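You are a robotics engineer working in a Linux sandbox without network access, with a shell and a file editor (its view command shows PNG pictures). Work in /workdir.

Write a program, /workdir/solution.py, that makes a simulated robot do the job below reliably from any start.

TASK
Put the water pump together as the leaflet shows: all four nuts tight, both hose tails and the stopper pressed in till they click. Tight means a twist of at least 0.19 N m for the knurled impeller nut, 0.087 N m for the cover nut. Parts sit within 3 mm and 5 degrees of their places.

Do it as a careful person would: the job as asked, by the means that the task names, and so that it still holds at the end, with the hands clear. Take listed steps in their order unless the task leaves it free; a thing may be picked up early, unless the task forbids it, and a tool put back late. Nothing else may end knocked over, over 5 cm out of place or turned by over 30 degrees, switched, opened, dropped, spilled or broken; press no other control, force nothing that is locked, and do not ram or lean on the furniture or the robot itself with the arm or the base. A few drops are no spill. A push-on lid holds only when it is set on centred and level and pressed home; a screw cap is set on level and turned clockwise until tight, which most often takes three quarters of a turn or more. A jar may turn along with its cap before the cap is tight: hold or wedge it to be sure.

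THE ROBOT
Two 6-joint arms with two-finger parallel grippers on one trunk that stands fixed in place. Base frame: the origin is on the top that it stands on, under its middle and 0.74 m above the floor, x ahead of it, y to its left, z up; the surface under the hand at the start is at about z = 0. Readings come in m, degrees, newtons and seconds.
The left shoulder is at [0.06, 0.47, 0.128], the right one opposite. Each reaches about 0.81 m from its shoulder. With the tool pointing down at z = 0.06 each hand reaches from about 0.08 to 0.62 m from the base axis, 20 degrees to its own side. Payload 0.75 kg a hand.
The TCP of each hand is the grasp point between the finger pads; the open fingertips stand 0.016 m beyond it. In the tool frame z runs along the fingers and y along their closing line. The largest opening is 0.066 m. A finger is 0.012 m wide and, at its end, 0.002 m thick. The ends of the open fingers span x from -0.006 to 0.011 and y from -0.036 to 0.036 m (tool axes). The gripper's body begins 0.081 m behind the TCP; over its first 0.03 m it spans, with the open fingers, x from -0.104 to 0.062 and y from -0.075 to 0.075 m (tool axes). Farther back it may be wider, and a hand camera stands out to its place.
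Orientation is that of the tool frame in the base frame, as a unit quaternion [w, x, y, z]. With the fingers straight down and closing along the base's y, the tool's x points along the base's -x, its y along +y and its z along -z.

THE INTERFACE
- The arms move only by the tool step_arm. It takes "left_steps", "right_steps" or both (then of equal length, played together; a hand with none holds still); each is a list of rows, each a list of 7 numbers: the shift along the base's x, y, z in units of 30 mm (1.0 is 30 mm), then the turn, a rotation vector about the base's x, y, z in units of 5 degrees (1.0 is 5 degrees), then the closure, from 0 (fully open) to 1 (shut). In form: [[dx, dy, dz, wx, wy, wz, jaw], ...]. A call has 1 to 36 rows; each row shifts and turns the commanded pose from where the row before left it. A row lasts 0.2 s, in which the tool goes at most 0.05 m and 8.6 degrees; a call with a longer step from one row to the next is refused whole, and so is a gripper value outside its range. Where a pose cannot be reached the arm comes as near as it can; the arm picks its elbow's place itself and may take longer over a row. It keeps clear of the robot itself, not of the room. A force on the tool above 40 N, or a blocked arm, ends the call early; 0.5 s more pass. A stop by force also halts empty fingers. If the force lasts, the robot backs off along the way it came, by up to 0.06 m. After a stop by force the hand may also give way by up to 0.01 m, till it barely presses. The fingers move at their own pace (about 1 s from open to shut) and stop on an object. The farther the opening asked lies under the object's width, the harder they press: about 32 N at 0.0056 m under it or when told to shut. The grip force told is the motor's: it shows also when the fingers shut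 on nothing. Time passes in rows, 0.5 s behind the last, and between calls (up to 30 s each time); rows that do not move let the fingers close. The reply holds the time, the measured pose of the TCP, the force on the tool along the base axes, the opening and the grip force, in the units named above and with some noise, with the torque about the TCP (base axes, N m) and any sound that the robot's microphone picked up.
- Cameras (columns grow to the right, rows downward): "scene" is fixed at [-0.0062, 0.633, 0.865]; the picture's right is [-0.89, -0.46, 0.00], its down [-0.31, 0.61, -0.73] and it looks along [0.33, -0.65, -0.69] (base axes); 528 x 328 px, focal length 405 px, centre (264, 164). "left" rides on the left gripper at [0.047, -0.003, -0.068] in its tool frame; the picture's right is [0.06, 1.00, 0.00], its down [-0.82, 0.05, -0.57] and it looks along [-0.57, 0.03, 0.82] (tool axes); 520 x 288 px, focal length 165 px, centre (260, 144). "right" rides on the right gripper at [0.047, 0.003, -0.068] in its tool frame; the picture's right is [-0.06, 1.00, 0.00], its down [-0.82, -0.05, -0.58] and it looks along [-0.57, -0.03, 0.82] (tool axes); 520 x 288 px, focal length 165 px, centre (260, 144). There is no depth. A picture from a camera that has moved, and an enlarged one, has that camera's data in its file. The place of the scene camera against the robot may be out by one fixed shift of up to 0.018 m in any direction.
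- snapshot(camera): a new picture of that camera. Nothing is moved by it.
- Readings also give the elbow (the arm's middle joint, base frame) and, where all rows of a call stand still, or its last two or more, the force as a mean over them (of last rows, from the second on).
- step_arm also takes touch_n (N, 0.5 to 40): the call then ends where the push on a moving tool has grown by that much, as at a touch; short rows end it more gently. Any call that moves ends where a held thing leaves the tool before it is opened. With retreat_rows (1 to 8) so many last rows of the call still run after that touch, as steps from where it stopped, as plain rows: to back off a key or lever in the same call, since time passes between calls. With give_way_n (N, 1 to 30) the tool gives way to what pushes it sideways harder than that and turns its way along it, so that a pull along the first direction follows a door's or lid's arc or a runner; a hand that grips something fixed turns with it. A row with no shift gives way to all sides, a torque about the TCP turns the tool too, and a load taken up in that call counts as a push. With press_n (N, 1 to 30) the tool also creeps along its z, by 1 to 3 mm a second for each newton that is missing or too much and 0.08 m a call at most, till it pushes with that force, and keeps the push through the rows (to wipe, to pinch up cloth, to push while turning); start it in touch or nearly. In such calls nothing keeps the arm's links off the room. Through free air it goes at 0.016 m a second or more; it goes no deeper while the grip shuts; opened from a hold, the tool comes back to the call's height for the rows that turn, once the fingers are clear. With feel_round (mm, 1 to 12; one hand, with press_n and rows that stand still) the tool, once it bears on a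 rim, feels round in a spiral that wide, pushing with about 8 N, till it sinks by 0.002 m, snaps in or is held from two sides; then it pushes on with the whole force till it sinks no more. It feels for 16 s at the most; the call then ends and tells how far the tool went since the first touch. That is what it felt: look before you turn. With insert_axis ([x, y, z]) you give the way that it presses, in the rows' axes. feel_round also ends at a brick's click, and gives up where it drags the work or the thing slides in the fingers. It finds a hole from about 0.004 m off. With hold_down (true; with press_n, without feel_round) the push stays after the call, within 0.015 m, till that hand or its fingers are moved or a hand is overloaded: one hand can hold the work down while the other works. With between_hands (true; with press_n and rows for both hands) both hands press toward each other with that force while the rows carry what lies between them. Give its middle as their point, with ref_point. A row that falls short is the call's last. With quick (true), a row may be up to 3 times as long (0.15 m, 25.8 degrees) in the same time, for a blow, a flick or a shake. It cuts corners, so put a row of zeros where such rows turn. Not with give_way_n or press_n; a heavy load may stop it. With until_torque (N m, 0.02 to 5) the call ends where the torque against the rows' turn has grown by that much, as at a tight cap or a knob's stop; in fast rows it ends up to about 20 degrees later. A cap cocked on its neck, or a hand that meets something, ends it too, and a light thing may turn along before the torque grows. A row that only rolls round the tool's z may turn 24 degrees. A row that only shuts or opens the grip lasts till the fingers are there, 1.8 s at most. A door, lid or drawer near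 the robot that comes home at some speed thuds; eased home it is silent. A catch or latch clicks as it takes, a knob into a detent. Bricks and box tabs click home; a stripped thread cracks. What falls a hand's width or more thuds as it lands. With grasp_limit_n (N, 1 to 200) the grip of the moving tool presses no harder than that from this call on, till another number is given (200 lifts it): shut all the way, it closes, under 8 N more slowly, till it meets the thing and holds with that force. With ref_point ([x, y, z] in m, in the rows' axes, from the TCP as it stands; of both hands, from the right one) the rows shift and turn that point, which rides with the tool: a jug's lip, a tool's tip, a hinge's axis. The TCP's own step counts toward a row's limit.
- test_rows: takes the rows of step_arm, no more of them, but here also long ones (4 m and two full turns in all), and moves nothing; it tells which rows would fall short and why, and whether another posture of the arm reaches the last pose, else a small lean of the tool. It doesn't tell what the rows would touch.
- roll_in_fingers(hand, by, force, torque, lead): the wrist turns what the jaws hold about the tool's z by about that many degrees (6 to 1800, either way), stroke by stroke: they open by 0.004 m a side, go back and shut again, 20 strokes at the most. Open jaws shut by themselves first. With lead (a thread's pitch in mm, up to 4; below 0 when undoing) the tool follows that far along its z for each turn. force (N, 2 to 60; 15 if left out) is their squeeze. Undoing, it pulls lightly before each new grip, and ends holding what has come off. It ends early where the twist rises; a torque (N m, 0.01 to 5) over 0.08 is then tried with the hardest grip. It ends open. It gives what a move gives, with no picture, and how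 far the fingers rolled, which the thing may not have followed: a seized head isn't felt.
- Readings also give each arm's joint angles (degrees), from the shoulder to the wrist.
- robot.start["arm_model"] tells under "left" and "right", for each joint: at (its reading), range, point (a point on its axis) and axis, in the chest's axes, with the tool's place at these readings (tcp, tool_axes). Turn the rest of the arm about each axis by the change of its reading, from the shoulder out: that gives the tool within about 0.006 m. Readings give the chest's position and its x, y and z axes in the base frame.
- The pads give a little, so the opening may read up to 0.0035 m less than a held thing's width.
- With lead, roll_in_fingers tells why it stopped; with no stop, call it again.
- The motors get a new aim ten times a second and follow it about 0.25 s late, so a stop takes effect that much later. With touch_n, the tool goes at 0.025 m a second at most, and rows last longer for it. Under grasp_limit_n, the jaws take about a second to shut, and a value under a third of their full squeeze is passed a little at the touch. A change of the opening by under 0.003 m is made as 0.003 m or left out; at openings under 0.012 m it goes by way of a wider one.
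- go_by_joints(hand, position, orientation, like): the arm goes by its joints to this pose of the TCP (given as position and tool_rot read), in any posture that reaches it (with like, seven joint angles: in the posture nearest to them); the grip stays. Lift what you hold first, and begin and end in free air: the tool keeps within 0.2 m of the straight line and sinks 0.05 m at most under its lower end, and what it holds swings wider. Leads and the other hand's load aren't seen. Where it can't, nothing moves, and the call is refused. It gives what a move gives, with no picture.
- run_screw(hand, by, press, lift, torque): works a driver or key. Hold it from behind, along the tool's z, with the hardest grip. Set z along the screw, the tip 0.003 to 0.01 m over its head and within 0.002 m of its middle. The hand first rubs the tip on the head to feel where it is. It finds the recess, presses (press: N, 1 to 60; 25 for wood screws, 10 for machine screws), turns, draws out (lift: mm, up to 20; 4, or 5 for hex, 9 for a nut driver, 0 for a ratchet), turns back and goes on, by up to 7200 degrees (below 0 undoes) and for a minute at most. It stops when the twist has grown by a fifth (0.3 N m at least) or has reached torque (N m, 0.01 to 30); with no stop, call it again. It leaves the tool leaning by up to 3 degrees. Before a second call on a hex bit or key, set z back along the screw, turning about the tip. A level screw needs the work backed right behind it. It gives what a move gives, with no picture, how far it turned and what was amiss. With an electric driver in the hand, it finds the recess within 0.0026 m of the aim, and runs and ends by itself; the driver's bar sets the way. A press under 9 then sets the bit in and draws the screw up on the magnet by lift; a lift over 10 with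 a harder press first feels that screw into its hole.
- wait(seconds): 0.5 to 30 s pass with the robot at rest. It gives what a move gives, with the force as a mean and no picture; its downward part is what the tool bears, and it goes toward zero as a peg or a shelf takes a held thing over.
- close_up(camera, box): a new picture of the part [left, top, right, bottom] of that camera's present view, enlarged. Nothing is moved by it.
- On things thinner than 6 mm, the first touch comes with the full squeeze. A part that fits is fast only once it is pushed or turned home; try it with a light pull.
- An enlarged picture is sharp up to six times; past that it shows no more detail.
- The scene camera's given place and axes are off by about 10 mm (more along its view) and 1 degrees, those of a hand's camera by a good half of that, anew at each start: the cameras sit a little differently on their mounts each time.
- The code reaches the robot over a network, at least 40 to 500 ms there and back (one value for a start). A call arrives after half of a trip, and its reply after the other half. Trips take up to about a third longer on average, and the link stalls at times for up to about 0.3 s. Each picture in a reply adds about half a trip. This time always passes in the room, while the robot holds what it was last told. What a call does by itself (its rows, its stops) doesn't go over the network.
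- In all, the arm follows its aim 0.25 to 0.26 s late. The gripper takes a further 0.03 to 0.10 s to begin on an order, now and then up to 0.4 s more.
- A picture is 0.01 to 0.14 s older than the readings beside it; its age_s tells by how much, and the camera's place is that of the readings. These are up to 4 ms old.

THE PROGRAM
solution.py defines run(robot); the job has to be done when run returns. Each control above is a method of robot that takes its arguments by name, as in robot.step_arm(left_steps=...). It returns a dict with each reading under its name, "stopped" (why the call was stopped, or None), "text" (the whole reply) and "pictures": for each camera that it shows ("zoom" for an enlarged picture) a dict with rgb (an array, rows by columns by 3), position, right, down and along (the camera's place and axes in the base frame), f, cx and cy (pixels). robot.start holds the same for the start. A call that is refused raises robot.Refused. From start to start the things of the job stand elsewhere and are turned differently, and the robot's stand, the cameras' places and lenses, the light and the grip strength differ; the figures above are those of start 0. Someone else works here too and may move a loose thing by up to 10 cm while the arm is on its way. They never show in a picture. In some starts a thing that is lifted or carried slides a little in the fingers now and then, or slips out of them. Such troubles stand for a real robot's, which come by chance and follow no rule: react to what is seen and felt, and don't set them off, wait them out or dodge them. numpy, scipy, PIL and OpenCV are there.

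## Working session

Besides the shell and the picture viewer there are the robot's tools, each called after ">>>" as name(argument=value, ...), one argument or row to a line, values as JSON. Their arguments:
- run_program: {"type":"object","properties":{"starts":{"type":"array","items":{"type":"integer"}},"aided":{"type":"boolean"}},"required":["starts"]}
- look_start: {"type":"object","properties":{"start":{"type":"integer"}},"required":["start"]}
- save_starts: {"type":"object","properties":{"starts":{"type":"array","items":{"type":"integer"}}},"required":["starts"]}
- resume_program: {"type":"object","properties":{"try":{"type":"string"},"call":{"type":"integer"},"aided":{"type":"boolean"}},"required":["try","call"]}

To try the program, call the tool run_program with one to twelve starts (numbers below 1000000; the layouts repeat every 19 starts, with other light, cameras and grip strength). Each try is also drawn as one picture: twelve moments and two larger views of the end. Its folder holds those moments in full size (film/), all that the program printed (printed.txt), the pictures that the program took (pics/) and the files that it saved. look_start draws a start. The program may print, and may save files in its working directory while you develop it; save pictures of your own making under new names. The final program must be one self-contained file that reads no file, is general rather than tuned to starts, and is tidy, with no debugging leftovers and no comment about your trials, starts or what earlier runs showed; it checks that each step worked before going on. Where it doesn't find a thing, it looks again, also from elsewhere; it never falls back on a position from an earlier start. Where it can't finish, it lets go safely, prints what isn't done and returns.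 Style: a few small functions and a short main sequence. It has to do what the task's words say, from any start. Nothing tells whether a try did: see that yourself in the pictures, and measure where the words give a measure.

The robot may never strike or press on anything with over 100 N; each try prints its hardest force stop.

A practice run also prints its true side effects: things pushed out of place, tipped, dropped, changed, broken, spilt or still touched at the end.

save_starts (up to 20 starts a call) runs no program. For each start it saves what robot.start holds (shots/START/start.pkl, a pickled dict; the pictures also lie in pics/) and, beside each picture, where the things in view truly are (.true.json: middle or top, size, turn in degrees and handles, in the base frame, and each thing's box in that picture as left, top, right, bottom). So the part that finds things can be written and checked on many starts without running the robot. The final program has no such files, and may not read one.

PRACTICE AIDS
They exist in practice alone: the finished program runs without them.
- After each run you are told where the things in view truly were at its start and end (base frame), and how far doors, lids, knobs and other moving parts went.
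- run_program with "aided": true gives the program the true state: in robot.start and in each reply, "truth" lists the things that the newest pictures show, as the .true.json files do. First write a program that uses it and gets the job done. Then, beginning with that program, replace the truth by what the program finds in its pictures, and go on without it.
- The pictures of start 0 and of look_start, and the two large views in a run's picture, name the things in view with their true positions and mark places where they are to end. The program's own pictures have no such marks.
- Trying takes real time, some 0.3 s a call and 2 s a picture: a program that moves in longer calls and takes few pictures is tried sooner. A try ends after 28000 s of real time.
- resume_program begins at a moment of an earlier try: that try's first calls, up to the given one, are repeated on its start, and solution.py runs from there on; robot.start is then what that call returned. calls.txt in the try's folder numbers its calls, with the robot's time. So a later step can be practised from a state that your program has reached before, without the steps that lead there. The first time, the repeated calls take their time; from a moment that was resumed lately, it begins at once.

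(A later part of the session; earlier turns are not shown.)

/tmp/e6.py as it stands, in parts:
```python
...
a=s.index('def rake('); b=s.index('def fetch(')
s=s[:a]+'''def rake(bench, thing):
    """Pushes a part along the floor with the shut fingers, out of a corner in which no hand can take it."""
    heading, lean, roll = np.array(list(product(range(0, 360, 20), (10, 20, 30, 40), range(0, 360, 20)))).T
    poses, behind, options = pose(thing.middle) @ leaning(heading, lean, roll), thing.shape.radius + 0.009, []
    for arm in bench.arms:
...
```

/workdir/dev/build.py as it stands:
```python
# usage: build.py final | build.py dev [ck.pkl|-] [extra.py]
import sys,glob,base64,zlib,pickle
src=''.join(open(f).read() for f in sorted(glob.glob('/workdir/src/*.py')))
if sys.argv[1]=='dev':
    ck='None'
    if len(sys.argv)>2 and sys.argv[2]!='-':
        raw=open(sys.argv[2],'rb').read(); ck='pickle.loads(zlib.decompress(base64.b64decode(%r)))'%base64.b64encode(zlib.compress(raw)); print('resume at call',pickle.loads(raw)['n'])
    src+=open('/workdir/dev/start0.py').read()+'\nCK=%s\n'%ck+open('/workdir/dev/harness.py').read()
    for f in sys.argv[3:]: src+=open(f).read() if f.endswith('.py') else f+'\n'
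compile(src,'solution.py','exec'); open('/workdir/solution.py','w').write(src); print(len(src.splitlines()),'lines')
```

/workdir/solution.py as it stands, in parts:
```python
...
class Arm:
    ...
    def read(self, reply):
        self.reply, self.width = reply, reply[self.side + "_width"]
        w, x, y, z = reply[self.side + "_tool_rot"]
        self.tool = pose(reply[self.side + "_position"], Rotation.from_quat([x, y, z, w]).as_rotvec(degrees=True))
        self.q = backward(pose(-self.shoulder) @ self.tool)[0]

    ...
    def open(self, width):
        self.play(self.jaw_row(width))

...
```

```bash
cd /workdir && cat src/a_geom.py src/b_fit.py
```

```text
"""Assembles the water pump as its leaflet shows, with two soft arms and their hand cameras."""
from collections import namedtuple
from contextlib import suppress
from functools import cached_property
from itertools import product
from operator import itemgetter

import cv2
import numpy as np
from numpy.lib.stride_tricks import sliding_window_view
from numpy.linalg import inv, norm
from scipy.optimize import least_squares, linear_sum_assignment
from scipy.spatial.distance import cdist
from scipy.spatial.transform import Rotation

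MM = 1e-3
UP = np.array([0.0, 0.0, 1.0])
RNG = np.random.default_rng(0)


class Failed(Exception):
    """A step did not work, and may be tried again."""


class HeldUp(Failed):
    """A force ended a move."""


class GiveUp(Exception):
    """It is of no use, or not safe, to go on."""


# ---------------------------------------------------------------- poses

def pose(at=(0, 0, 0), turn=(0, 0, 0)):
    """4 x 4 pose(s) from a place and a rotation vector in degrees."""
    at, turn = np.broadcast_arrays(np.asarray(at, float), np.asarray(turn, float))
    T = np.zeros(at.shape[:-1] + (4, 4))
    T[..., :3, :3] = Rotation.from_rotvec(turn.reshape(-1, 3), degrees=True).as_matrix().reshape(at.shape + (3,))
    T[..., :3, 3], T[..., 3, 3] = at, 1
    return T


def spin(degrees):
    return pose(turn=np.multiply.outer(degrees, UP))


def rise(height):
    return pose(np.multiply.outer(height, UP))


def carry(T, points):
    return np.asarray(points, float) @ np.swapaxes(T[..., :3, :3], -1, -2) + (T[:3, 3] if T.ndim == 2 else T[:, None, :3, 3])


def gap(A, B):
    """Shift (mm) and turn (degrees) that lead from pose A to pose B, along the base axes."""
    turn = Rotation.from_matrix(B[..., :3, :3] @ np.swapaxes(A[..., :3, :3], -1, -2)).as_rotvec(degrees=True)
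    return np.concatenate([(B - A)[..., :3, 3] / MM, turn], -1)


def nudge(T, step):
    """The inverse of gap: T shifted, and turned about its own origin."""
    step = np.asarray(step, float)
    out = pose(turn=step[..., 3:]) @ T
    out[..., :3, 3] = T[..., :3, 3] + step[..., :3] * MM
    return out


def aligned(T, axis=UP):
    """T turned the shortest way, about its own origin, till its z lies along the axis."""
    normal = np.cross(T[:3, 2], axis)
    return nudge(T, np.r_[0, 0, 0, normal / (norm(normal) + 1e-12) * angle(T[:3, 2], axis)])


def doubt(shift, height, tilt, turn):
    return np.array([shift, shift, height, tilt, tilt, turn], float)


def angle(a, b):
    return np.degrees(np.arctan2(norm(np.cross(a, b), axis=-1), np.sum(a * np.asarray(b), -1)))


def bearing(v):
    return np.degrees(np.arctan2(v[1], v[0]))


def ray(degrees):
    return np.stack([np.cos(np.radians(degrees)), np.sin(np.radians(degrees)), 0 * np.asarray(degrees)], -1)


# ---------------------------------------------------------------- arm kinematics

UPPER_ARM, FOREARM, HAND = 0.3059, 0.3000, 0.1997
WRIST_TO_TOOL = np.array([[0, 0, 1], [0, 1, 0], [-1, 0, 0.0]])
JOINT_LOW = np.array([-165, -85, 15, -165, 8, -168])
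JOINT_HIGH = np.array([165, 78, 160, 165, 122, 168])


def forward(q):
    """Elbow, wrist and tool pose, from the shoulder, for rows of six joint angles."""
    q = np.atleast_2d(q)
    upper = Rotation.from_euler("ZY", q[:, :2], degrees=True)
    fore = Rotation.from_euler("ZY", np.c_[q[:, 0], q[:, 1] + q[:, 2] - 90], degrees=True)
    elbow = upper.apply([0, 0, UPPER_ARM])
    wrist = elbow + fore.apply([FOREARM, 0, 0])
    T = np.tile(np.eye(4), (len(q), 1, 1))
    T[:, :3, :3] = (fore * Rotation.from_euler("XYX", q[:, 3:], degrees=True)).as_matrix() @ WRIST_TO_TOOL
    T[:, :3, 3] = wrist + HAND * T[:, :3, 2]
    return elbow, wrist, T


def backward(T):
    """Joint angles, elbow up, for tool poses seen from the shoulder; out of reach gives a straight elbow."""
    T = T.reshape(-1, 4, 4)
    wrist = T[:, :3, 3] - HAND * T[:, :3, 2]
    d = norm(wrist, axis=1)
    pan = np.arctan2(wrist[:, 1], wrist[:, 0])
    bend = np.arccos(np.clip((d * d - UPPER_ARM ** 2 - FOREARM ** 2) / (2 * UPPER_ARM * FOREARM), -1, 1))
    lift = np.arccos(wrist[:, 2] / d) - np.arctan2(FOREARM * np.sin(bend), UPPER_ARM + FOREARM * np.cos(bend))
    fore = Rotation.from_euler("ZY", np.c_[pan, lift + bend - np.pi / 2]).as_matrix()
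    M = np.swapaxes(fore, 1, 2) @ T[:, :3, :3] @ WRIST_TO_TOOL.T
    return np.degrees(np.c_[pan, lift, bend, np.arctan2(M[:, 1, 0], -M[:, 2, 0]),
                            np.arccos(np.clip(M[:, 0, 0], -1, 1)), np.arctan2(M[:, 0, 1], M[:, 0, 2])])


def lever(q):
    """How far out from the shoulder the weight of an arm with a heavy load acts."""
    elbow, wrist, T = forward(q)
    return norm((0.2 * elbow + 0.3 * wrist + 0.5 * T[:, :3, 3])[:, :2], axis=1)


def joint_room(q):
    """Degrees left to the nearest joint limit."""
    return np.minimum(q - JOINT_LOW, JOINT_HIGH - q).min(-1)


def leaning(heading, lean, roll=0):
    """Tool pointing down, its fingertips swung toward the heading, the camera on the near side if roll is 0."""
    return spin(heading) @ pose(turn=np.multiply.outer(180 - np.asarray(lean), [0, 1, 0])) @ spin(roll)


# ---------------------------------------------------------------- shapes and their fit to pictures

# A tint is (greenness, warmth). A paint tells how well each tint agrees with it; bare metal mirrors the ground.
TINTS = {"board": (0.17, 0.04), "wood": (0.05, 0.27), "grey": (0, 0.04), "blue": (0, -0.28), "red": (-0.28, 0.5),
         "orange": (0.05, 0.62), "brass": (0.25, 0.52), "yellow": (0.48, 0.68)}
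BOARD, WOOD, GREY, BLUE, RED = range(5)
PAINTS = {"metal": (0.6, 0.6, 1, 0.2, 0, 0, 0, 0), "black": (0.2, 0.4, 1, 0.1, 0, 0, 0, 0), "white": (0, 0, 1, 0, 0, 0, 0, 0),
          "blue": (0, 0, 0.3, 1, 0, 0, 0, 0), "red": (0, 0, 0, 0, 1, 0.3, 0, 0), "orange": (0, 0.2, 0, 0, 0.5, 1, 0.6, 0.2),
          "brass": (0.1, 0.4, 0.1, 0, 0, 0.7, 1, 0.8), "yellow": (0, 0, 0, 0, 0, 0.1, 0.7, 1),
          "pale": (0.6, 0.6, 1, 0.2, 0, 0, 0, 0), "any": (0.8,) * 8}
LIGHTNESS = {"black": (0, 0.9), "pale": (0.87, 9), "white": (1, 9)}     # against the picture as a whole
WIDE = (24, 16, 10, 6, 4, 3)     # how far (pixels) the rounds of a fit seek an edge


class Shape:
    """A solid made of turned bodies. A body is (x, y, sides, profile); sides is 0 for a round one.

    A profile runs from below outward, up and inward. Each corner reads "radius height paint" (mm; the paint is
    that of the next face), with a "~" behind it where no clear edge shows."""

    def __init__(self, *bodies, lines=()):
        faces, self.paint, self.blocks, edges = [], [], [], [self.line(*line) for line in lines]
        for x, y, sides, text in bodies:
            profile = [entry.split() for entry in text.split(",")]
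            corner = np.array([entry[:2] for entry in profile], float)
            out = np.diff(corner, axis=0)[:, ::-1] * [1, -1]
            out /= norm(out, axis=1, keepdims=True)
            for i, (r, z) in enumerate(corner):
                if i < len(out):
                    faces.append([x, y, r, z, *corner[i + 1], sides])
                    self.paint.append(profile[i][2])
                    if corner[i + 1, 1] > z + 1:
                        widest = max(r, corner[i + 1, 0]) * (1.1 if sides else 1)
                        self.blocks.append(np.array([x, y, corner[:, 0].min() or -99, widest, z, corner[i + 1, 1]]) * MM)
                if r > 0 and profile[i][-1] != "~":
                    edges.append(self.rim(np.array([x, y, z]), r, sides, out[max(i - 1, 0)], out[min(i, len(out) - 1)]))
                if sides and i < len(out) and out[i, 0] > 0.99:
                    half = 180 / sides
                    for a in np.arange(half, 360, 2 * half):
                        foot = [x, y, z] + ray(a) * r / np.cos(np.radians(half))
                        edges.append(self.line(foot, foot + (corner[i + 1, 1] - z) * UP, ray(a - half), ray(a + half)))
        self.faces = np.array(faces, float).reshape(-1, 7) * MM
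        self.fixed, sides = np.concatenate(edges, 1), max([body[2] for body in bodies], default=0)
        self.rolls = np.arange(0, 360 / sides, 15) if sides else [0]
        self.middle = (self.fixed[0].min(0) + self.fixed[0].max(0)) / 2
        self.radius = norm(self.fixed[0] - self.middle, axis=1).max()

    @staticmethod
    def line(a, b, left=(1, 0, 0), right=(-1, 0, 0)):
        """Samples of a straight edge: place, direction and the normals of the two faces that meet there."""
        a, b = np.array(a, float), np.array(b, float)
        places = np.linspace(a, b, int(norm(b - a) / 1.2) + 3)[1:-1] * MM
        return np.array(np.broadcast_arrays(places, (b - a) / norm(b - a), left, right))

    @staticmethod
    def rim(centre, r, sides, before, after):
        count = 24 * int(np.clip(r / 4, 1 + (r > 4), 5))
        around = (np.arange(count) + 0.5) * 360 / count
        facing = np.round(around / 360 * sides) * 360 / sides if sides else around
        places = centre + ray(around) * r / np.cos(np.radians(around - facing))[:, None]
        return np.array([places * MM, ray(facing + 90), *[ray(facing) * n[0] + UP * n[1] for n in (before, after)]])

    def edges(self, eye):
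        """Samples of the sharp edges, and of the outlines of round walls as seen from the eye."""
        f = self.faces
        x, y, r0, z0, r1, z1 = f[(f[:, 5] - f[:, 3] > 2.5 * MM) & (f[:, 6] == 0), :6].T[:, :, None, None]
        slope, along = (r1 - r0) / (z1 - z0), np.linspace(0.1, 0.9, 7)
        half = np.arccos(np.clip((r0 + slope * (eye[2] - z0)) / np.hypot(eye[0] - x, eye[1] - y), -1, 1))
        around = np.arctan2(eye[1] - y, eye[0] - x) + half * np.array([[1], [-1]]) + 0 * along
        c, s, r = np.cos(around), np.sin(around), r0 + along * (r1 - r0)
        rows = [(x + r * c, y + r * s, z0 + along * (z1 - z0)), (slope * c, slope * s, 1), (c, s, -slope), (c, s, -slope)]
        outline = np.array([np.stack(np.broadcast_arrays(*row), -1).reshape(-1, 3) for row in rows])
        return np.concatenate([self.fixed, outline], 1)

    def distance(self, points):
        """A lower bound of each point's distance from the solid; negative inside."""
        x, y, bore, wide, low, high = np.array(self.blocks).T[:, :, None]
        r, z = np.hypot(points[:, 0] - x, points[:, 1] - y), points[:, 2]
        return np.maximum(np.maximum(r - wide, bore - r), np.maximum(low - z, z - high)).min(0)

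    def cast(self, origin, way):
        """For each ray, where (in units of its way) it first meets the solid, and on which face."""
        if not len(self.faces):
            return np.full(len(way), np.inf), np.zeros(len(way), int)
        x, y, r0, z0, r1, z1 = self.faces.T[:6, :, None]
        ox, oy, oz = np.broadcast_to(origin, way.shape).T
        ox, oy, (dx, dy, dz), flat = ox - x, oy - y, way.T, z0 == z1
        with np.errstate(all="ignore"):
            slope = np.where(flat, 0, (r1 - r0) / (z1 - z0))
            r = r0 + slope * (oz - z0)
            a, b = dx * dx + dy * dy - (slope * dz) ** 2, ox * dx + oy * dy - slope * dz * r
            root = np.sqrt(b * b - a * (ox * ox + oy * oy - r * r))
            t = (z0 - oz) / dz
            r = np.hypot(ox + t * dx, oy + t * dy)
            first = np.where(flat & (t > 0) & ((r - r0) * (r - r1) <= 0), t, np.inf)
            for t in ((-b - root) / a, (-b + root) / a):
                z = oz + t * dz
                first = np.where(~flat & (t > 0) & ((z - z0) * (z - z1) <= 0) & (t < first), t, first)
        return first.min(0), first.argmin(0)


class View:
    """A picture with the pose of its camera. Screens are (shape, pose) of things that may hide others."""

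    def __init__(self, picture, T, fingers=()):
        self.rgb, self.f, self.T = picture["rgb"], picture["f"], T
        self.centre = np.array([picture["cx"], picture["cy"]]) - 0.5
        self.size = np.array(self.rgb.shape[1::-1])
        self.tone = cv2.GaussianBlur(np.sqrt(self.rgb.astype(np.float32)) * 16, (0, 0), 0.8)
        self.fingers, self.screens = fingers, []

    @cached_property
    def tints(self):
        """For each pixel, the number of the nearest of the TINTS; board and table give the white balance."""
        r, g, b = np.log(cv2.GaussianBlur(self.rgb, (0, 0), 1).astype(np.float32) + 8).transpose(2, 0, 1)
        hue, known = np.dstack([g - (r + b) / 2, (r - b) / 2]), np.array(list(TINTS.values()), np.float32)
        tints = ((hue[::4, ::4, None] - known) ** 2).sum(3).argmin(2)
        ground = tints <= WOOD
        if ground.mean() > 0.1:
            hue -= np.median((hue[::4, ::4] - known[tints])[ground], 0)
        return ((hue[:, :, None] - known) ** 2).sum(3).argmin(2)

    def grid(self, step):
        return np.stack(np.meshgrid(*[np.arange(0, n, step) + (step - 1) / 2 for n in self.size]), -1)

    def pixels(self, points):
        seen = carry(inv(self.T), points)
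        return self.f * seen[..., :2] / np.maximum(seen[..., 2:], 1e-3) + self.centre

    def rays(self, pixels):
        return np.concatenate([(pixels - self.centre) / self.f, np.ones_like(pixels[..., :1])], -1) @ self.T[:3, :3].T

    def on_plane(self, pixels, height):
        way = self.rays(np.asarray(pixels, float))
        return self.T[:3, 3] + way * (height - self.T[2, 3]) / np.minimum(way[..., 2:], -1e-3)

    def shows(self, points):
        """Which points lie in the picture and behind neither a finger nor a screen."""
        px, eye = self.pixels(points), self.T[:3, 3]
        clear = np.all((px > 3) & (px < self.size - 4), 1)
        for planes in self.fingers:
            start, end = planes[:, :3] @ eye + planes[:, 3], points @ planes[:, :3].T + planes[:, 3]
            t = start / (start - end + 1e-12)
            clear &= np.where(end < start, t, 0).max(1) >= np.where(end >= start, t, 1).min(1).clip(max=1)
        for shape, T in self.screens:
            local = carry(inv(T), points)
            clear &= shape.cast(local, carry(inv(T), eye) - local)[0] > 1
        return clear

    def outline(self, shape, T):
        """Samples of the shape's edges that show at pose T: their places, their pixels and the normals there."""
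        eye = carry(inv(T), self.T[:3, 3])
        place, way, left, right = shape.edges(eye)
        sight = (eye - place) / norm(eye - place, axis=1, keepdims=True)
        keep = np.flatnonzero(np.maximum((left * sight).sum(1), (right * sight).sum(1)) > -0.01)
        lifted = (place + (left + right) * 0.15 * MM)[keep]
        keep = keep[(shape.cast(lifted, eye - lifted)[0] > 1) & self.shows(carry(T, lifted))]
        px = self.pixels(carry(T, place[keep]))
        along = self.pixels(carry(T, place[keep] + way[keep] * 1e-4)) - px
        return place[keep], px, along[:, ::-1] * [-1, 1] / (norm(along, axis=1, keepdims=True) + 1e-12)

    def match(self, shape, T, reach):
        """Looks for the shape's edges near where pose T puts them.

        Gives the model points, the pixels found, the edges' normals in the picture and weights from 0 to 1."""
        place, px, across = self.outline(shape, T)
        if not len(place):
            return place, px, across, np.zeros(0)
        along, steps = across[:, ::-1] * [1, -1], np.arange(-reach - 2.0, reach + 3)
        line = px[:, None] + across[:, None] * steps[:, None]
        profile = sum(cv2.remap(self.tone, (line + side * along[:, None]).astype(np.float32), None, cv2.INTER_LINEAR,
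                                borderMode=cv2.BORDER_REPLICATE) for side in (-1.5, 0, 1.5)) / 3
        slope = norm(profile[:, 2:] - profile[:, :-2], axis=2) / 2
        mid = slope[:, 1:-1]
        peak = (mid >= slope[:, :-2]) & (mid >= slope[:, 2:])
        j = (peak * (np.minimum(mid, 12) + 0.1 * mid) * np.exp(-(steps[2:-2] / reach) ** 2)).argmax(1)
        i = np.arange(len(j))
        a, b, c = slope[i, j], slope[i, j + 1], slope[i, j + 2]
        offset = steps[j + 2] + np.clip(0.5 * (a - c) / np.minimum(a - 2 * b + c, -1e-6), -0.5, 0.5)
        return place, px + across * offset[:, None], across, np.clip((b - 1.5) / 5, 0, 1) * peak[i, j]


def fit(views, shape, T, spread, reaches=(14, 9, 6, 4, 3), prior=None):
    """Moves pose T till the shape's edges lie on those in the pictures; spread (mm, degrees) is its doubt.

    Gives the pose and the share of the visible edges that were found."""
    prior, stiff = T if prior is None else prior, np.diag(np.asarray(spread, float) ** -2)
    for reach in reaches:
        found = [view.match(shape, T, reach) for view in views]
        for _ in range(2):
            H, g, hits = stiff.copy(), stiff @ gap(T, prior), []
            for view, (place, px, across, weight) in zip(views, found):
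                world = carry(T, place)
                seen = carry(inv(view.T), world)
                miss = ((px - view.f * seen[:, :2] / seen[:, 2:] - view.centre) * across).sum(1)
                pull = np.c_[across, -(across * seen[:, :2]).sum(1) / seen[:, 2]] * view.f / seen[:, 2:] @ view.T[:3, :3].T
                J = np.c_[pull * MM, np.radians(np.cross(world - T[:3, 3], pull))]
                w = weight / (1 + (3.5 * miss / reach) ** 2) ** 1.5 / (reach / 2) ** 2
                H, g = H + J.T @ (J * w[:, None]), g + J.T @ (w * miss)
                hits.append(weight * np.exp(-(miss / 1.2) ** 2))
            T = nudge(T, np.linalg.solve(H, g))
    hits = np.concatenate(hits)
    return T, hits.sum() / max(len(hits), 20)


def best_fit(views, shape, T, spread, tries=8, **how):
    """The best of several fits that begin round pose T."""
    starts = [T] + [nudge(T, RNG.normal(size=6) * spread * 0.7) for _ in range(tries - 1)]
    return max((fit(views, shape, start, spread, prior=T, **how) for start in starts), key=itemgetter(1))


def scan(view, shape, poses, reach):
    """Slides the shape's outline at each pose over the picture, by up to so many pixels.

    Gives the poses, each moved on its level to where it fits best, the best first."""
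    size = view.f * shape.radius / norm(carry(poses[0], shape.middle) - view.T[:3, 3])
    scale = min(1, 24 / size)
    small = cv2.resize(view.tone, None, fx=scale, fy=scale, interpolation=cv2.INTER_AREA)
    dx, dy = (cv2.Sobel(small, cv2.CV_32F, *order) / 8 for order in ((1, 0), (0, 1)))
    whole, reach, maps = np.sqrt((dx * dx + dy * dy).sum(2)) + 1e-6, int(reach * scale) + 1, []
    for c, s, _ in ray(np.arange(8) * 22.5):
        part = norm(float(c) * dx + float(s) * dy, axis=2)
        strength = cv2.dilate(np.clip((whole - 2) / 10, 0, 1) * (part / whole) ** 8, np.ones((2, 2)))
        maps.append(np.pad(cv2.GaussianBlur(strength, (0, 0), 0.7), reach))
    windows, results = sliding_window_view(np.array(maps), (2 * reach + 1,) * 2, (1, 2)), []
    for T in poses:
        _, px, across = view.outline(shape, T)
        step = len(px) // 150 + 1
        x, y = np.clip(np.round((px[::step] + 0.5) * scale), 0, np.array(small.shape[1::-1]) - 1).astype(int).T
        score = windows[np.round(bearing(across[::step].T) / 22.5).astype(int) % 8, y, x].sum(0) / max(len(x), 30)
        middle, shift = carry(T, shape.middle), (np.array(np.unravel_index(score.argmax(), score.shape))[::-1] - reach) / scale
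        results.append((score.max(), pose(view.on_plane(view.pixels(middle) + shift, middle[2]) - middle) @ T))
    return [T for _, T in sorted(results, key=lambda result: -result[0])]


def likeness(view, shape, T, blob=None):
    """How well the colours agree with the shape's paints at pose T, and how much of the blob it covers."""
    px = view.pixels(carry(T, shape.fixed[0]))
    low, high = np.clip([px.min(0), px.max(0)], 0, view.size - 1)
    grid = np.stack(np.meshgrid(*np.linspace(low, high, 40).T), -1).reshape(-1, 2)
    depth, face = shape.cast(carry(inv(T), view.T[:3, 3]), view.rays(grid) @ T[:3, :3])
    on = np.flatnonzero(depth < np.inf)
    on = on[view.shows(view.T[:3, 3] + view.rays(grid[on]) * depth[on, None])]
    if len(on) < 100:
        return 0, 0
    x, y = np.round(grid[on]).astype(int).T
    agreement = np.array([PAINTS[name] for name in shape.paint])[face[on], view.tints[y, x]]
    light = view.tone[y, x].mean(1) / np.median(view.tone[::8, ::8])
    least, most = np.array([LIGHTNESS.get(name, (0, 9)) for name in shape.paint])[face[on]].T
    agreement *= np.clip(1 + 4 * np.minimum(light - least, most - light), 0, 1)
    return agreement.mean(), blob is None or min(1, blob[y, x].sum() * np.prod(high - low) / 39 ** 2 / blob.sum())
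```

```bash
cd /workdir && cat src/f_look.py
```

```text
# ---------------------------------------------------------------- getting one's bearings

def viewpoints(bench, arm, point, distance, leans=range(-30, 46, 15)):
    """Free poses of the hand from which its camera sees the point clear of the fingers."""
    turn, lean, roll = np.array(list(product(range(-60, 61, 30), leans, range(-135, 136, 45)))).T
    T = leaning(bearing(point - arm.shoulder) + turn, lean, roll)
    T[:, :3, 3] = point - carry(T, [arm.lens[:3, 3]])[:, 0] - distance * (T[:, :3, :3] @ [-0.29, 0, 0.957])
    return T[(joint_room(arm.joints(T)) > 12) & (bench.room(arm, T, FULL_OPENING, load=True) > 0.02)]


def take_view(bench, point, distance, whim=0.0, slant=0, arms=None):
    """Brings a camera to where it sees the point past all else, at about this slant; with whim, from a chance side."""
    arms = arms or sorted(bench.arms, key=lambda arm: norm(arm.shoulder - point) + whim * RNG.normal() / 20)
    for farther, arm in product((0, 0.03, 0.07), arms):
        poses = viewpoints(bench, arm, point, distance + farther)
        if len(poses):
            sight = (poses @ arm.lens)[:, :3, 3] - point
            free = bench.clearance((point + sight[:, None] * np.linspace(0.3, 0.9, 8)[:, None]).reshape(-1, 3))
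            cost = np.abs(angle(sight, UP) - slant) / 10 + np.abs(arm.joints(poses) - arm.q).sum(1) / 150 + whim * RNG.normal(size=len(poses))
            bench.go(arm, poses[np.argmin(cost - 200 * free.reshape(len(poses), -1).min(1).clip(max=0.03))])
            if arm.width < 0.06 and not arm.held:
                arm.open(FULL_OPENING)
            return arm
    raise Failed("there is no place to look from")


def look_down(bench, point, radius, distance, **how):
    """A picture of the ball round a point, from above."""
    return take_view(bench, point, distance, **how).view(point, radius)


def look(bench, arm, thing, T=None, margin=0.008):
    """A close-up of a thing, with all that may hide it as screens."""
    T = thing.T if T is None else T
    view = arm.view(carry(T, thing.shape.middle), thing.shape.radius + margin)
    view.screens = [s for s in bench.solids([thing]) if norm(s[1][:3, 3] - T[:3, 3]) < 0.2]
    if arm.held and arm.held is not thing:
        view.screens.append((arm.held.shape, arm.hand @ arm.hold))
    return view


def patches(view, mask, height):
    """The connected patches of a mask, the largest first: (area in square mm, place on that level, mask)."""
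    mask = cv2.morphologyEx(mask.astype(np.uint8), cv2.MORPH_OPEN, np.ones((3, 3)))
    count, labels, stats, centres = cv2.connectedComponentsWithStats(cv2.morphologyEx(mask, cv2.MORPH_CLOSE, np.ones((5, 5))))
    places = view.on_plane(centres, height)
    areas = stats[:, 4] * (carry(inv(view.T), places)[:, 2] / view.f / MM) ** 2
    return [(areas[i], places[i], labels == i) for i in np.argsort(-areas) if i > 0 and areas[i] > 40]


def sight_motor(view, T, turns):
    """Seeks the motor widely round pose T; gives its pose and the share of its edges that were found."""
    reach = view.f * 0.06 / norm(T[:3, 3] - view.T[:3, 3])
    fits = [fit([view], MOTOR, start, doubt(10, 15, 6, 6), reaches=(16, 10, 6, 4, 3))
            for start in scan(view, MOTOR, np.array([rise(h) @ T @ spin(a) for a in turns for h in (-0.02, 0, 0.02)]), reach)[:12]]
    return max(fits, key=itemgetter(1))


def fit_trims(bench):
    """Fits both arms' trims, and the motor's place on the board, to all sightings of the motor; stray ones count little."""
    spread = np.r_[np.tile([2.5] * 5 + [3, 3, 3, 1.5, 1.5, 3, 6, 6, 6], 2), 50, 50, 10]

    def motor(x):
        return nudge(bench.motor.T, [x[28], x[29], 0, 0, 0, x[30]])

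    def misses(x):
        rows = [x / spread]
        for arm, trim in zip(bench.arms, (x[:14], x[14:28])):
            if arm.sightings:
                q, seen = map(np.array, zip(*arm.sightings))
                miss = gap(inv(motor(x)) @ arm.hands(q, trim) @ arm.lens @ seen, np.eye(4)) / np.repeat([0.3, 0.12], 3)
                rows.append((miss / (1 + (miss ** 2).sum(1, keepdims=True) / 20) ** 0.35).ravel())
        return np.concatenate(rows)
    x = least_squares(misses, np.r_[bench.arms[0].trim, bench.arms[1].trim, 0, 0, 0]).x
    bench.arms[0].trim, bench.arms[1].trim, bench.motor.T = x[:14], x[14:28], motor(x)


def find_motor(bench):
    """Looks at each large blue thing till one is the motor."""
    for y, arm in product((0, -0.15, 0.15, -0.3, 0.3), bench.arms):
        with suppress(Failed):
            view = look_down(bench, np.array([0.3, y, 0.1]), 1, 0.33, arms=[arm])
            for area, place, _ in patches(view, view.tints == BLUE, FLANGE_TOP):
                if area > 2500 and 0.1 < place[0] < 0.55 and abs(place[1]) < 0.4:
                    near = look_down(bench, place, 0.11, 0.25, arms=[arm])
                    T, share = sight_motor(near, pose(place), range(0, 120, 10))
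                    if share > 0.55:
                        bench.motor.T = pose([*T[:2, 3], FLANGE_TOP]) @ spin(bearing(T[:2, 0]))
                        arm.sightings.append((near.q, inv(near.T) @ T))
                        return fit_trims(bench)
    raise Failed("the motor is not to be seen")


def calibrate(bench, arm):
    """Looks at the motor from several sides, and learns from that where the hand truly is."""
    motor, tried = bench.motor, []
    for _ in range(16):
        wide = len(arm.sightings) < 3
        poses = viewpoints(bench, arm, motor.middle, 0.22 if wide else 0.16, leans=(0, 20, 40))
        if tried:
            unlike = norm((arm.joints(poses)[:, None] - tried) * [2, 2, 2, 1, 1, 0.7], axis=2).min(1)
            bench.go(arm, poses[np.argsort(unlike)[int(len(poses) * RNG.uniform(0.85, 0.99))]])
        else:
            bench.go(arm, arm.nearest(poses))
        tried.append(arm.q)
        view = look(bench, arm, motor, margin=0.035 if wide else 0)
        T, share = sight_motor(view, motor.T, range(-16, 17, 8)) if wide else best_fit(
            [view], MOTOR, motor.T, doubt(3, 3, 1, 1.5), tries=10, reaches=WIDE)
        if share > 0.55:
            arm.sightings.append((view.q, inv(view.T) @ T))
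            fit_trims(bench)
        if len(arm.sightings) >= 8:
            return
    raise Failed(f"the {arm.side} camera does not find the motor")


def find_leaflet(bench, views):
    """The box that the leaflet fills: it leans back from the nearest edge of the large white patch behind the motor."""
    points = np.zeros((0, 3))
    for view in views:
        ground = carry(inv(bench.site), view.on_plane(view.grid(1), BOARD_TOP).reshape(-1, 3)).reshape(*view.tints.shape, 3)
        light = view.tone.mean(2) > 1.08 * np.median(view.tone.mean(2)[view.tints <= WOOD])
        behind = (np.abs(ground[..., 0] - 0.3) < 0.2) & (np.abs(ground[..., 1]) < 0.45)
        for area, _, mask in patches(view, (view.tints == GREY) & light & behind, BOARD_TOP):
            if area > 6000:
                points = np.r_[points, ground[mask]]
    if not len(points):
        raise Failed("the leaflet is not to be seen")
    near = np.percentile(points[:, 0], 0.2)
    sides = np.percentile(points[points[:, 0] < near + 0.025, 1], [0, 100])
    return bench.site @ pose([near, sides.mean(), BOARD_TOP], [0, 24, 0]), (0.1, 0, 0.15), (0.1, np.ptp(sides) / 2 + 0.01, 0.16)


def get_bearings(bench, attempt):
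    """Learns the hands' true poses, and finds the motor, the way it faces and the leaflet."""
    for arm in bench.arms:
        bench.travel(arm, np.array([np.copysign(25 + 8 * attempt, arm.shoulder[1]), -8, 102, 0, 78, 0]))
        arm.trim, arm.sightings = np.zeros(14), []
        arm.learn_lens()
    find_motor(bench)
    for arm in bench.arms:
        calibrate(bench, arm)
    views = [look_down(bench, bench.motor.T[:3, 3] + [0.07, 0, -0.05], 1, 0.33, arms=[arm]) for arm in bench.arms[::-1]]
    for view in views:
        view.screens = bench.solids()
    bench.motor.T = max(bench.motor.T @ spin(np.arange(0, 360, 120)),
                        key=lambda T: sum(fit([view], MOTOR_FOOT, T, doubt(3, 2, 0.5, 1), reaches=(6, 4, 3))[1] for view in views))
    bench.site = pose(bench.motor.T[:3, 3] * [1, 1, 0]) @ spin((bearing(bench.motor.T[:2, 0]) + 45) % 90 - 45)
    views += [look_down(bench, carry(bench.site, [0.13, y, 0.06]), 1, 0.3, slant=25) for y in (0.27, -0.27)]
    bench.leaflet = find_leaflet(bench, views)


# ---------------------------------------------------------------- finding the parts

LIKELY, SURE = 0.36, 0.5     # picture scores
Blob = namedtuple("Blob", "area place mask tints")


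def open_ground(bench, view, margin=0.003):
    """The pixels at which the camera sees the ground past the fingers and all known things."""
    px = view.grid(4)
    free = view.shows(view.on_plane(px.reshape(-1, 2), 0.02))
    for height in (0.005, 0.014, 0.022, 0.03, 0.045, 0.06, 0.08, 0.1, 0.13):
        free[free] = bench.clearance(view.on_plane(px.reshape(-1, 2)[free], height)) > margin
    return cv2.resize(free.reshape(px.shape[:2]).astype(np.uint8), view.size, interpolation=cv2.INTER_NEAREST) > 0


def blobs(view, free, level=0.02):
    """The patches that have a sharp outline, as stains in the wood have not, and are no label on the loose cover."""
    spans = [(cv2.dilate(view.tone, np.ones((n, n))) - cv2.erode(view.tone, np.ones((n, n)))).max(2) for n in (4, 11)]
    found = []
    for tints in ([GREY], [BLUE], [RED], [*range(RED + 1, len(TINTS))]):
        for area, place, mask in patches(view, np.isin(view.tints, tints) & free, level):
            border = cv2.morphologyEx(mask.astype(np.uint8), cv2.MORPH_GRADIENT, np.ones((3, 3))) > 0
            near, far = spans[0][border], spans[1][border]
            step, contrast, sharpness = np.percentile([near, far, near / (far + 1)], 80, axis=1)
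            label = level < FLANGE_TOP and np.mean(view.tints[border & ~mask] == BLUE) > 0.5
            if step > 18 and (sharpness > 0.5 or contrast > 80) and not label:
                found.append(Blob(area, place, mask, tints))
    return sorted(found, key=lambda blob: -blob.area)


def suspects(bench, view, blob):
    """The loose parts that may be this blob, by its colour and size."""
    tint = np.bincount(view.tints[blob.mask]).argmax()
    return [t for t in bench.things if not t.mounted and 0.04 < blob.area / (np.pi * (t.shape.radius / MM) ** 2) < 1.6
            and max(PAINTS[paint][tint] for paint in t.shape.paint if paint != "any") >= 0.6]


def supports(thing, view, place, lying):
    """What the thing may rest on where it shows at this place: the height of its lowest point, and how that tips it."""
    radius, around = thing.shape.radius, ray(np.arange(0, 360, 10))
    x, y = np.clip(view.pixels(place + around * (radius + 0.008)), 0, view.size - 1).astype(int).T
    board, wood = (view.tints[y, x] == tint for tint in (BOARD, WOOD))
    floors = [floor for floor, seen in ((BOARD_TOP, board), (0, wood)) if seen.sum() > 2] or [BOARD_TOP]
    slopes = [] if len(floors) < 2 else [18] if lying else [a for a in (11, 22, 35, 50) if a * radius < 1.3]
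    edge = ray(bearing(around[wood].sum(0) - around[board].sum(0)) + 90)
    tips = [0 * UP] + [a * way for a in (10, 22, 40) for way in around[::6] if thing.fallen and not lying]
    if place[2] > FLANGE_TOP:
        return list(product(PUMP_LEVELS[:2 + (radius > 0.025)], tips))
    return [*product(floors, tips), *[(0, a * edge) for a in slopes]] + [(2 * BOARD_TOP, 0 * UP)] * (thing.shape is GASKET or thing.fallen)


def resting_poses(thing, view, place):
    """The ways in which the thing may rest so that its middle shows where the place does."""
    shape, poses = thing.shape, []
    for tilt in (0, 90, 180) if thing.fallen and thing.period <= 15 else thing.tilts:
        yaws = range(0, 360, 10) if tilt == 90 or shape is COVER else [0]
        for yaw, roll, (floor, tip) in product(yaws, shape.rolls[::2] if tilt == 90 else shape.rolls, supports(thing, view, place, tilt == 90)):
            T = pose(turn=tip) @ spin(yaw) @ pose(turn=[0, tilt, 0]) @ spin(roll) @ pose(-shape.middle)
            poses.append(pose(view.on_plane(view.pixels(place), floor - carry(T, shape.fixed[0])[:, 2].min())) @ T)
    return np.array(poses)


def rate(view, thing, blob, resting, start):
    """Fits the thing to the blob; gives its score and pose. One of the wrong size would seem to float or sink."""
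    shape = thing.shape
    T, share = fit([view], shape, start, doubt(3, 2, 5, 8), reaches=(9, 6, 4, 3))
    if thing.period > 15:
        turns = np.arange(0, 120, 3) if shape is GASKET else np.arange(-9, 10, 3)
        T = max(T @ spin(turns), key=lambda T: view.match(shape, T, 3)[3].mean())
        T, share = fit([view], shape, T, doubt(3, 2, 5, 8), reaches=(6, 4, 3))
    paint, covered = likeness(view, shape, T, blob.mask)
    shown, afloat = view.shows(carry(T, shape.fixed[0])).mean(), carry(T - resting, shape.middle)[2]
    overturned = np.abs(angle(T[:3, 2], UP) - thing.tilts).min() > 55
    return share * paint * shown * covered ** 0.5 * 0.85 ** overturned / (1 + (afloat / 0.007) ** 4), T, resting


def recognise(view, thing, blob):
    """How well the thing explains the blob, and at which pose."""
    reach = view.f * (0.006 + 0.35 * thing.shape.radius) / norm(blob.place - view.T[:3, 3])
    poses = scan(view, thing.shape, scan(view, thing.shape, resting_poses(thing, view, blob.place), reach)[:60], reach / 3)
    best = max((rate(view, thing, blob, T, T) for T in poses[:12]), key=itemgetter(0))
    for _ in range(25):
        if 0.2 < best[0] < 0.6:
            best = max(best, rate(view, thing, blob, best[2], nudge(best[1], RNG.normal(size=6) * doubt(1.5, 1, 5, 5))), key=itemgetter(0))
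    return best[:2]


def examine(bench, blob, whim):
    """Takes a close look at the whole of a blob; gives score and pose for each shape that it may well be."""
    radius, slant = 0, 30 * any(thing.fallen and not thing.mounted for thing in bench.things)
    for _ in range(3):
        radius, first = max(radius, 0.025 + np.sqrt(blob.area) * 0.55 * MM), blob
        view = look_down(bench, blob.place, radius, 0.13 + radius, whim=whim, slant=slant)
        close = norm(view.on_plane(view.grid(1), 0.02) - blob.place, axis=2) < radius / 2
        blob = next((b for b in blobs(view, open_ground(bench, view)) if b.tints == first.tints and close[b.mask].any()), None)
        if blob is None:
            return {}
        if not (blob.mask[[6, -7]].any() or blob.mask[:, [6, -7]].any() or blob.area > 3 * first.area):
            break
    view.screens = [s for s in bench.solids() if norm(s[1][:3, 3] - blob.place) < 0.2]
    find = {shape: recognise(view, t, blob) for shape, t in {t.shape: t for t in suspects(bench, view, blob)}.items()}
    return {shape: result for shape, result in find.items() if result[0] > max(0.25, 0.8 * best_score(find))}


def best_score(find):
    return max((score for score, _ in find.values()), default=0)


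def assign(wanted, finds):
    """Shares the finds out among the wanted parts so that they fit best as a whole."""
    scores = np.array([[find.get(thing.shape, [0])[0] for find in finds] for thing in wanted])
    for thing in wanted:
        thing.score, thing.T = 0, None
    for i, j in zip(*linear_sum_assignment(scores * (scores > LIKELY), maximize=True)):
        if scores[i, j] > LIKELY:
            wanted[i].score, wanted[i].T = finds[j][wanted[i].shape]


def note_board(bench, view, free):
    """Adds the picture's board and wood to those seen before, and fits the board's rectangle to them."""
    px = view.grid(6).reshape(-1, 2)
    x, y = px.astype(int).T
    points, tints = view.on_plane(px, BOARD_TOP), view.tints[y, x]
    keep = free[y, x] & (tints <= WOOD) & (angle(view.T[:3, 3] - points, UP) < 50)
    bench.ground = np.r_[bench.ground, np.c_[carry(inv(bench.site), points)[:, :2], 1 - 2 * tints][keep]]
    low, high = np.full(2, -1.0), np.full(2, 1.0)
    for axis in (0, 1, 0, 1):
        strip = bench.ground[(bench.ground[:, 1 - axis] > low[1 - axis]) & (bench.ground[:, 1 - axis] < high[1 - axis])]
        strip = strip[np.argsort(strip[:, axis])]
        total = np.cumsum(strip[:, 2])
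        if (strip[:, 2] > 0).sum() < 300:
            return
        last = np.argmax(total - np.minimum.accumulate(total))
        low[axis], high[axis] = strip[[total[:last + 1].argmin(), last], axis]
    bench.board = bench.site, (*(low + high) / 2, 0), (*(high - low) / 2, BOARD_TOP)


def note_clutter(bench, views):
    """Fills what else lies on the board, such as the gasket's rest and the nut driver, with balls."""
    balls = []
    for view in views:
        px = view.grid(1)
        ground = view.on_plane(px.reshape(-1, 2), BOARD_TOP)
        inside = (np.abs(carry(inv(bench.site), ground) - bench.board[1]) < np.array(bench.board[2]) - [0.008, 0.008, -1]).all(1)
        inside &= angle(view.T[:3, 3] - ground, UP) < 45
        mask = ~np.isin(view.tints, (BOARD, RED)) & inside.reshape(px.shape[:2]) & open_ground(bench, view, 0.002)
        depth = cv2.distanceTransform(np.pad(mask.astype(np.uint8), 1), cv2.DIST_L2, 5)[1:-1, 1:-1]
        for pixel, size in zip(*[a[(depth > 3) & (depth > cv2.dilate(depth, np.ones((5, 5))) - 0.3)] for a in (px, depth)]):
            radius = min(size * carry(inv(view.T), view.on_plane(pixel, 0.02))[2] / view.f, 0.017)
            ball = np.r_[view.on_plane(pixel, BOARD_TOP + max(radius, 0.01)), radius]
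            if radius > 0.003 and norm(np.reshape(balls, (-1, 4)) - ball, axis=1).min(initial=1) > 0.7 * radius:
                balls.append(ball)
    balls = np.reshape(balls, (-1, 4))
    bench.balls = balls[bench.clearance(balls[:, :3], [t for t in bench.things if t.shape is GASKET]) > balls[:, 3] + 0.006]


def tiles(bench, places, whim):
    """Looks at these places of the table in their order, as many at a time as a picture shows."""
    while len(places := places[(bench.clearance(places + 0.01 * UP) > 0.004) & (places[:, 0] > 0)]):
        spot = places[norm(places - places[0], axis=1) < 0.11].mean(0)
        try:
            view = look_down(bench, spot if bench.clearance(spot[None] + 0.05 * UP) > 0.02 else places[0], 0.085, 0.21, whim=whim)
        except Failed:
            places = places[norm(places - places[0], axis=1) > 0.05]
            continue
        free = open_ground(bench, view)
        note_board(bench, view, free)
        yield view, [blob for blob in blobs(view, free) if angle(view.T[:3, 3] - blob.place, UP) < 55 and suspects(bench, view, blob)]
        seen = np.pad(cv2.erode(np.pad(free.astype(np.uint8), 1), np.ones((21, 21)))[1:-1, 1:-1], 1)
        x, y = np.clip(view.pixels(places) + 1, 0, view.size + 1).astype(int).T
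        places = places[1:][((seen[y, x] == 0) | (angle(view.T[:3, 3] - places, UP) > 50))[1:]]


def sweep(bench, wanted, near=None, whim=0.0):
    """Seeks the wanted parts round a place, or else all over the board and, if need be, beyond. Gives the pictures."""
    local = np.array(list(product(np.arange(-0.28, 0.3, 0.02), np.arange(-0.52, 0.53, 0.02), [BOARD_TOP])))
    places, views, finds, examined = carry(bench.site, local), [], [], np.zeros((0, 3))
    order = local @ [0.3, 1, 0] if near is None else norm((places - near)[:, :2], axis=1)
    inner = (np.abs(local[:, :2]) < [0.19, 0.41]).all(1)
    assign(wanted, finds)
    for zone, enough in [(inner, 1), (~inner, LIKELY)] if near is None else [(order < 0.15, SURE), (abs(order - 0.2) < 0.05, LIKELY)]:
        pictures = tiles(bench, places[zone][np.argsort(order[zone])], whim)
        while min(thing.score for thing in wanted) < enough and (tile := next(pictures, None)):
            views.append(tile[0])
            for blob in tile[1]:
                if norm(examined - blob.place, axis=1).min(initial=1) > 0.015 and bench.clearance(blob.place[None]) > 0.003:
                    examined = np.r_[examined, [blob.place]]
                    with suppress(Failed):
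                        finds.append(examine(bench, blob, whim))
                        if 0 < best_score(finds[-1]) < SURE:
                            finds[-1] = max(finds[-1], examine(bench, blob, whim + 2), key=best_score)
                    assign(wanted, finds)
    return views


def survey(bench, whim):
    """Finds all loose parts anew, and what else lies on the board."""
    loose, bench.balls = [thing for thing in bench.things if not thing.mounted], np.zeros((0, 4))
    note_clutter(bench, sweep(bench, loose, whim=whim))


def seek_on_pump(bench, thing, whim):
    """Looks whether a part that fell has come to lie on the pump, beside those that are mounted."""
    middle, thing.score = bench.motor.middle, LIKELY if whim else SURE
    view = look_down(bench, middle, 0.05 + thing.shape.radius, 0.2, whim=whim)
    over_pump = norm(view.on_plane(view.grid(1), middle[2]) - middle, axis=2) < 0.06 + thing.shape.radius
    view.screens, taken = bench.solids([thing]), [middle] + [t.middle for t in bench.things if t.mounted]
    for blob in blobs(view, over_pump, middle[2]):
        if thing in suspects(bench, view, blob):
            score, T = recognise(view, thing, blob)
            apart = thing.shape.radius > 0.025 or norm((taken - carry(T, thing.shape.middle))[:, :2], axis=1).min() > 0.008
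            if score > thing.score and apart and np.mean(bench.clearance(carry(T, thing.shape.fixed[0]), [thing]) > 0.003) > 0.4:
                thing.score, thing.T = score, T


def find_again(bench, thing, near):
    """Seeks a part that is not where it was, more than once and from other sides."""
    for whim in range(3):
        if thing.T is None and thing.fallen and (whim or norm((near - bench.motor.middle)[:2]) < 0.08):
            seek_on_pump(bench, thing, 2 * whim)
        if thing.T is None and not whim:
            sweep(bench, [thing], near)
        elif thing.T is None:
            survey(bench, whim)
    if thing.T is None:
        raise GiveUp(f"the {thing.name} is not to be found")
```

```bash
cd /workdir && python3 dev/build.py dev - && (time OMP_NUM_THREADS=1 python3 dev/smoke.py 39) 2>&1 | tail -30 | cut -c1-200
```

```text
1911 lines
['0:p1', '1:p1P1', '2:p1', '3:p1s1', '4:p1', '5:k2p1', '6:p1s1', '7:s1!1', '8:s1!1', '9:k2p1P1', '10:p1P1', '11:P1!1', '12:p1']
 231   press_plan shaft seal left lean 0
 277   stroke_plan impeller nut left lean 0 stroke 40
 371   stroke_plan cover nut 1 left lean 15 stroke 48
 396   !! check_hold Failed('the cover nut 2 is not in the fingers')
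 405   stroke_plan cover nut 2 left lean 20 stroke 48
 429   !! check_hold Failed('the cover nut 3 is not in the fingers')
 437   stroke_plan cover nut 3 right lean 20 stroke 48
 488   press_plan stopper left lean 8
 516   press_plan black hose tail left lean 0
 534   !! check_hold Failed('the orange hose tail is not in the fingers')
 540   press_plan orange hose tail left lean 8

real	0m22.787s
user	0m22.296s
sys	0m0.216s
```

```bash
cd /workdir && cp -r src dev/src_050 && python3 dev/build.py final && python3 - <<'E'
import ast,builtins
src=open('/workdir/solution.py').read(); t=ast.parse(src)
G={}; exec(src,G)
names={n.id for n in ast.walk(t) if isinstance(n,ast.Name) and isinstance(n.ctx,ast.Load)}
stored={n.id for n in ast.walk(t) if isinstance(n,ast.Name) and isinstance(n.ctx,ast.Store)}|{a.arg for n in ast.walk(t) if isinstance(n,ast.arguments) for a in n.args+n.kwonlyargs+[x for x in (n.vararg,n.kwarg) if x]}|{n.name for n in ast.walk(t) if isinstance(n,(ast.FunctionDef,ast.ExceptHandler))}
print('undefined',names-stored-set(G)-set(dir(builtins)))
attrs={n.attr for n in ast.walk(t) if isinstance(n,ast.Attribute)}
print('unused',[k for k in G if k not in names and k not in attrs and not k.startswith('__')])
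print('unused methods',[n.name for n in ast.walk(t) if isinstance(n,ast.FunctionDef) and n.name not in names|attrs])
E
```

```text
1770 lines
undefined set()
unused ['run']
unused methods ['run', '__init__', '__init__', '__init__', '__init__', '__init__']
```

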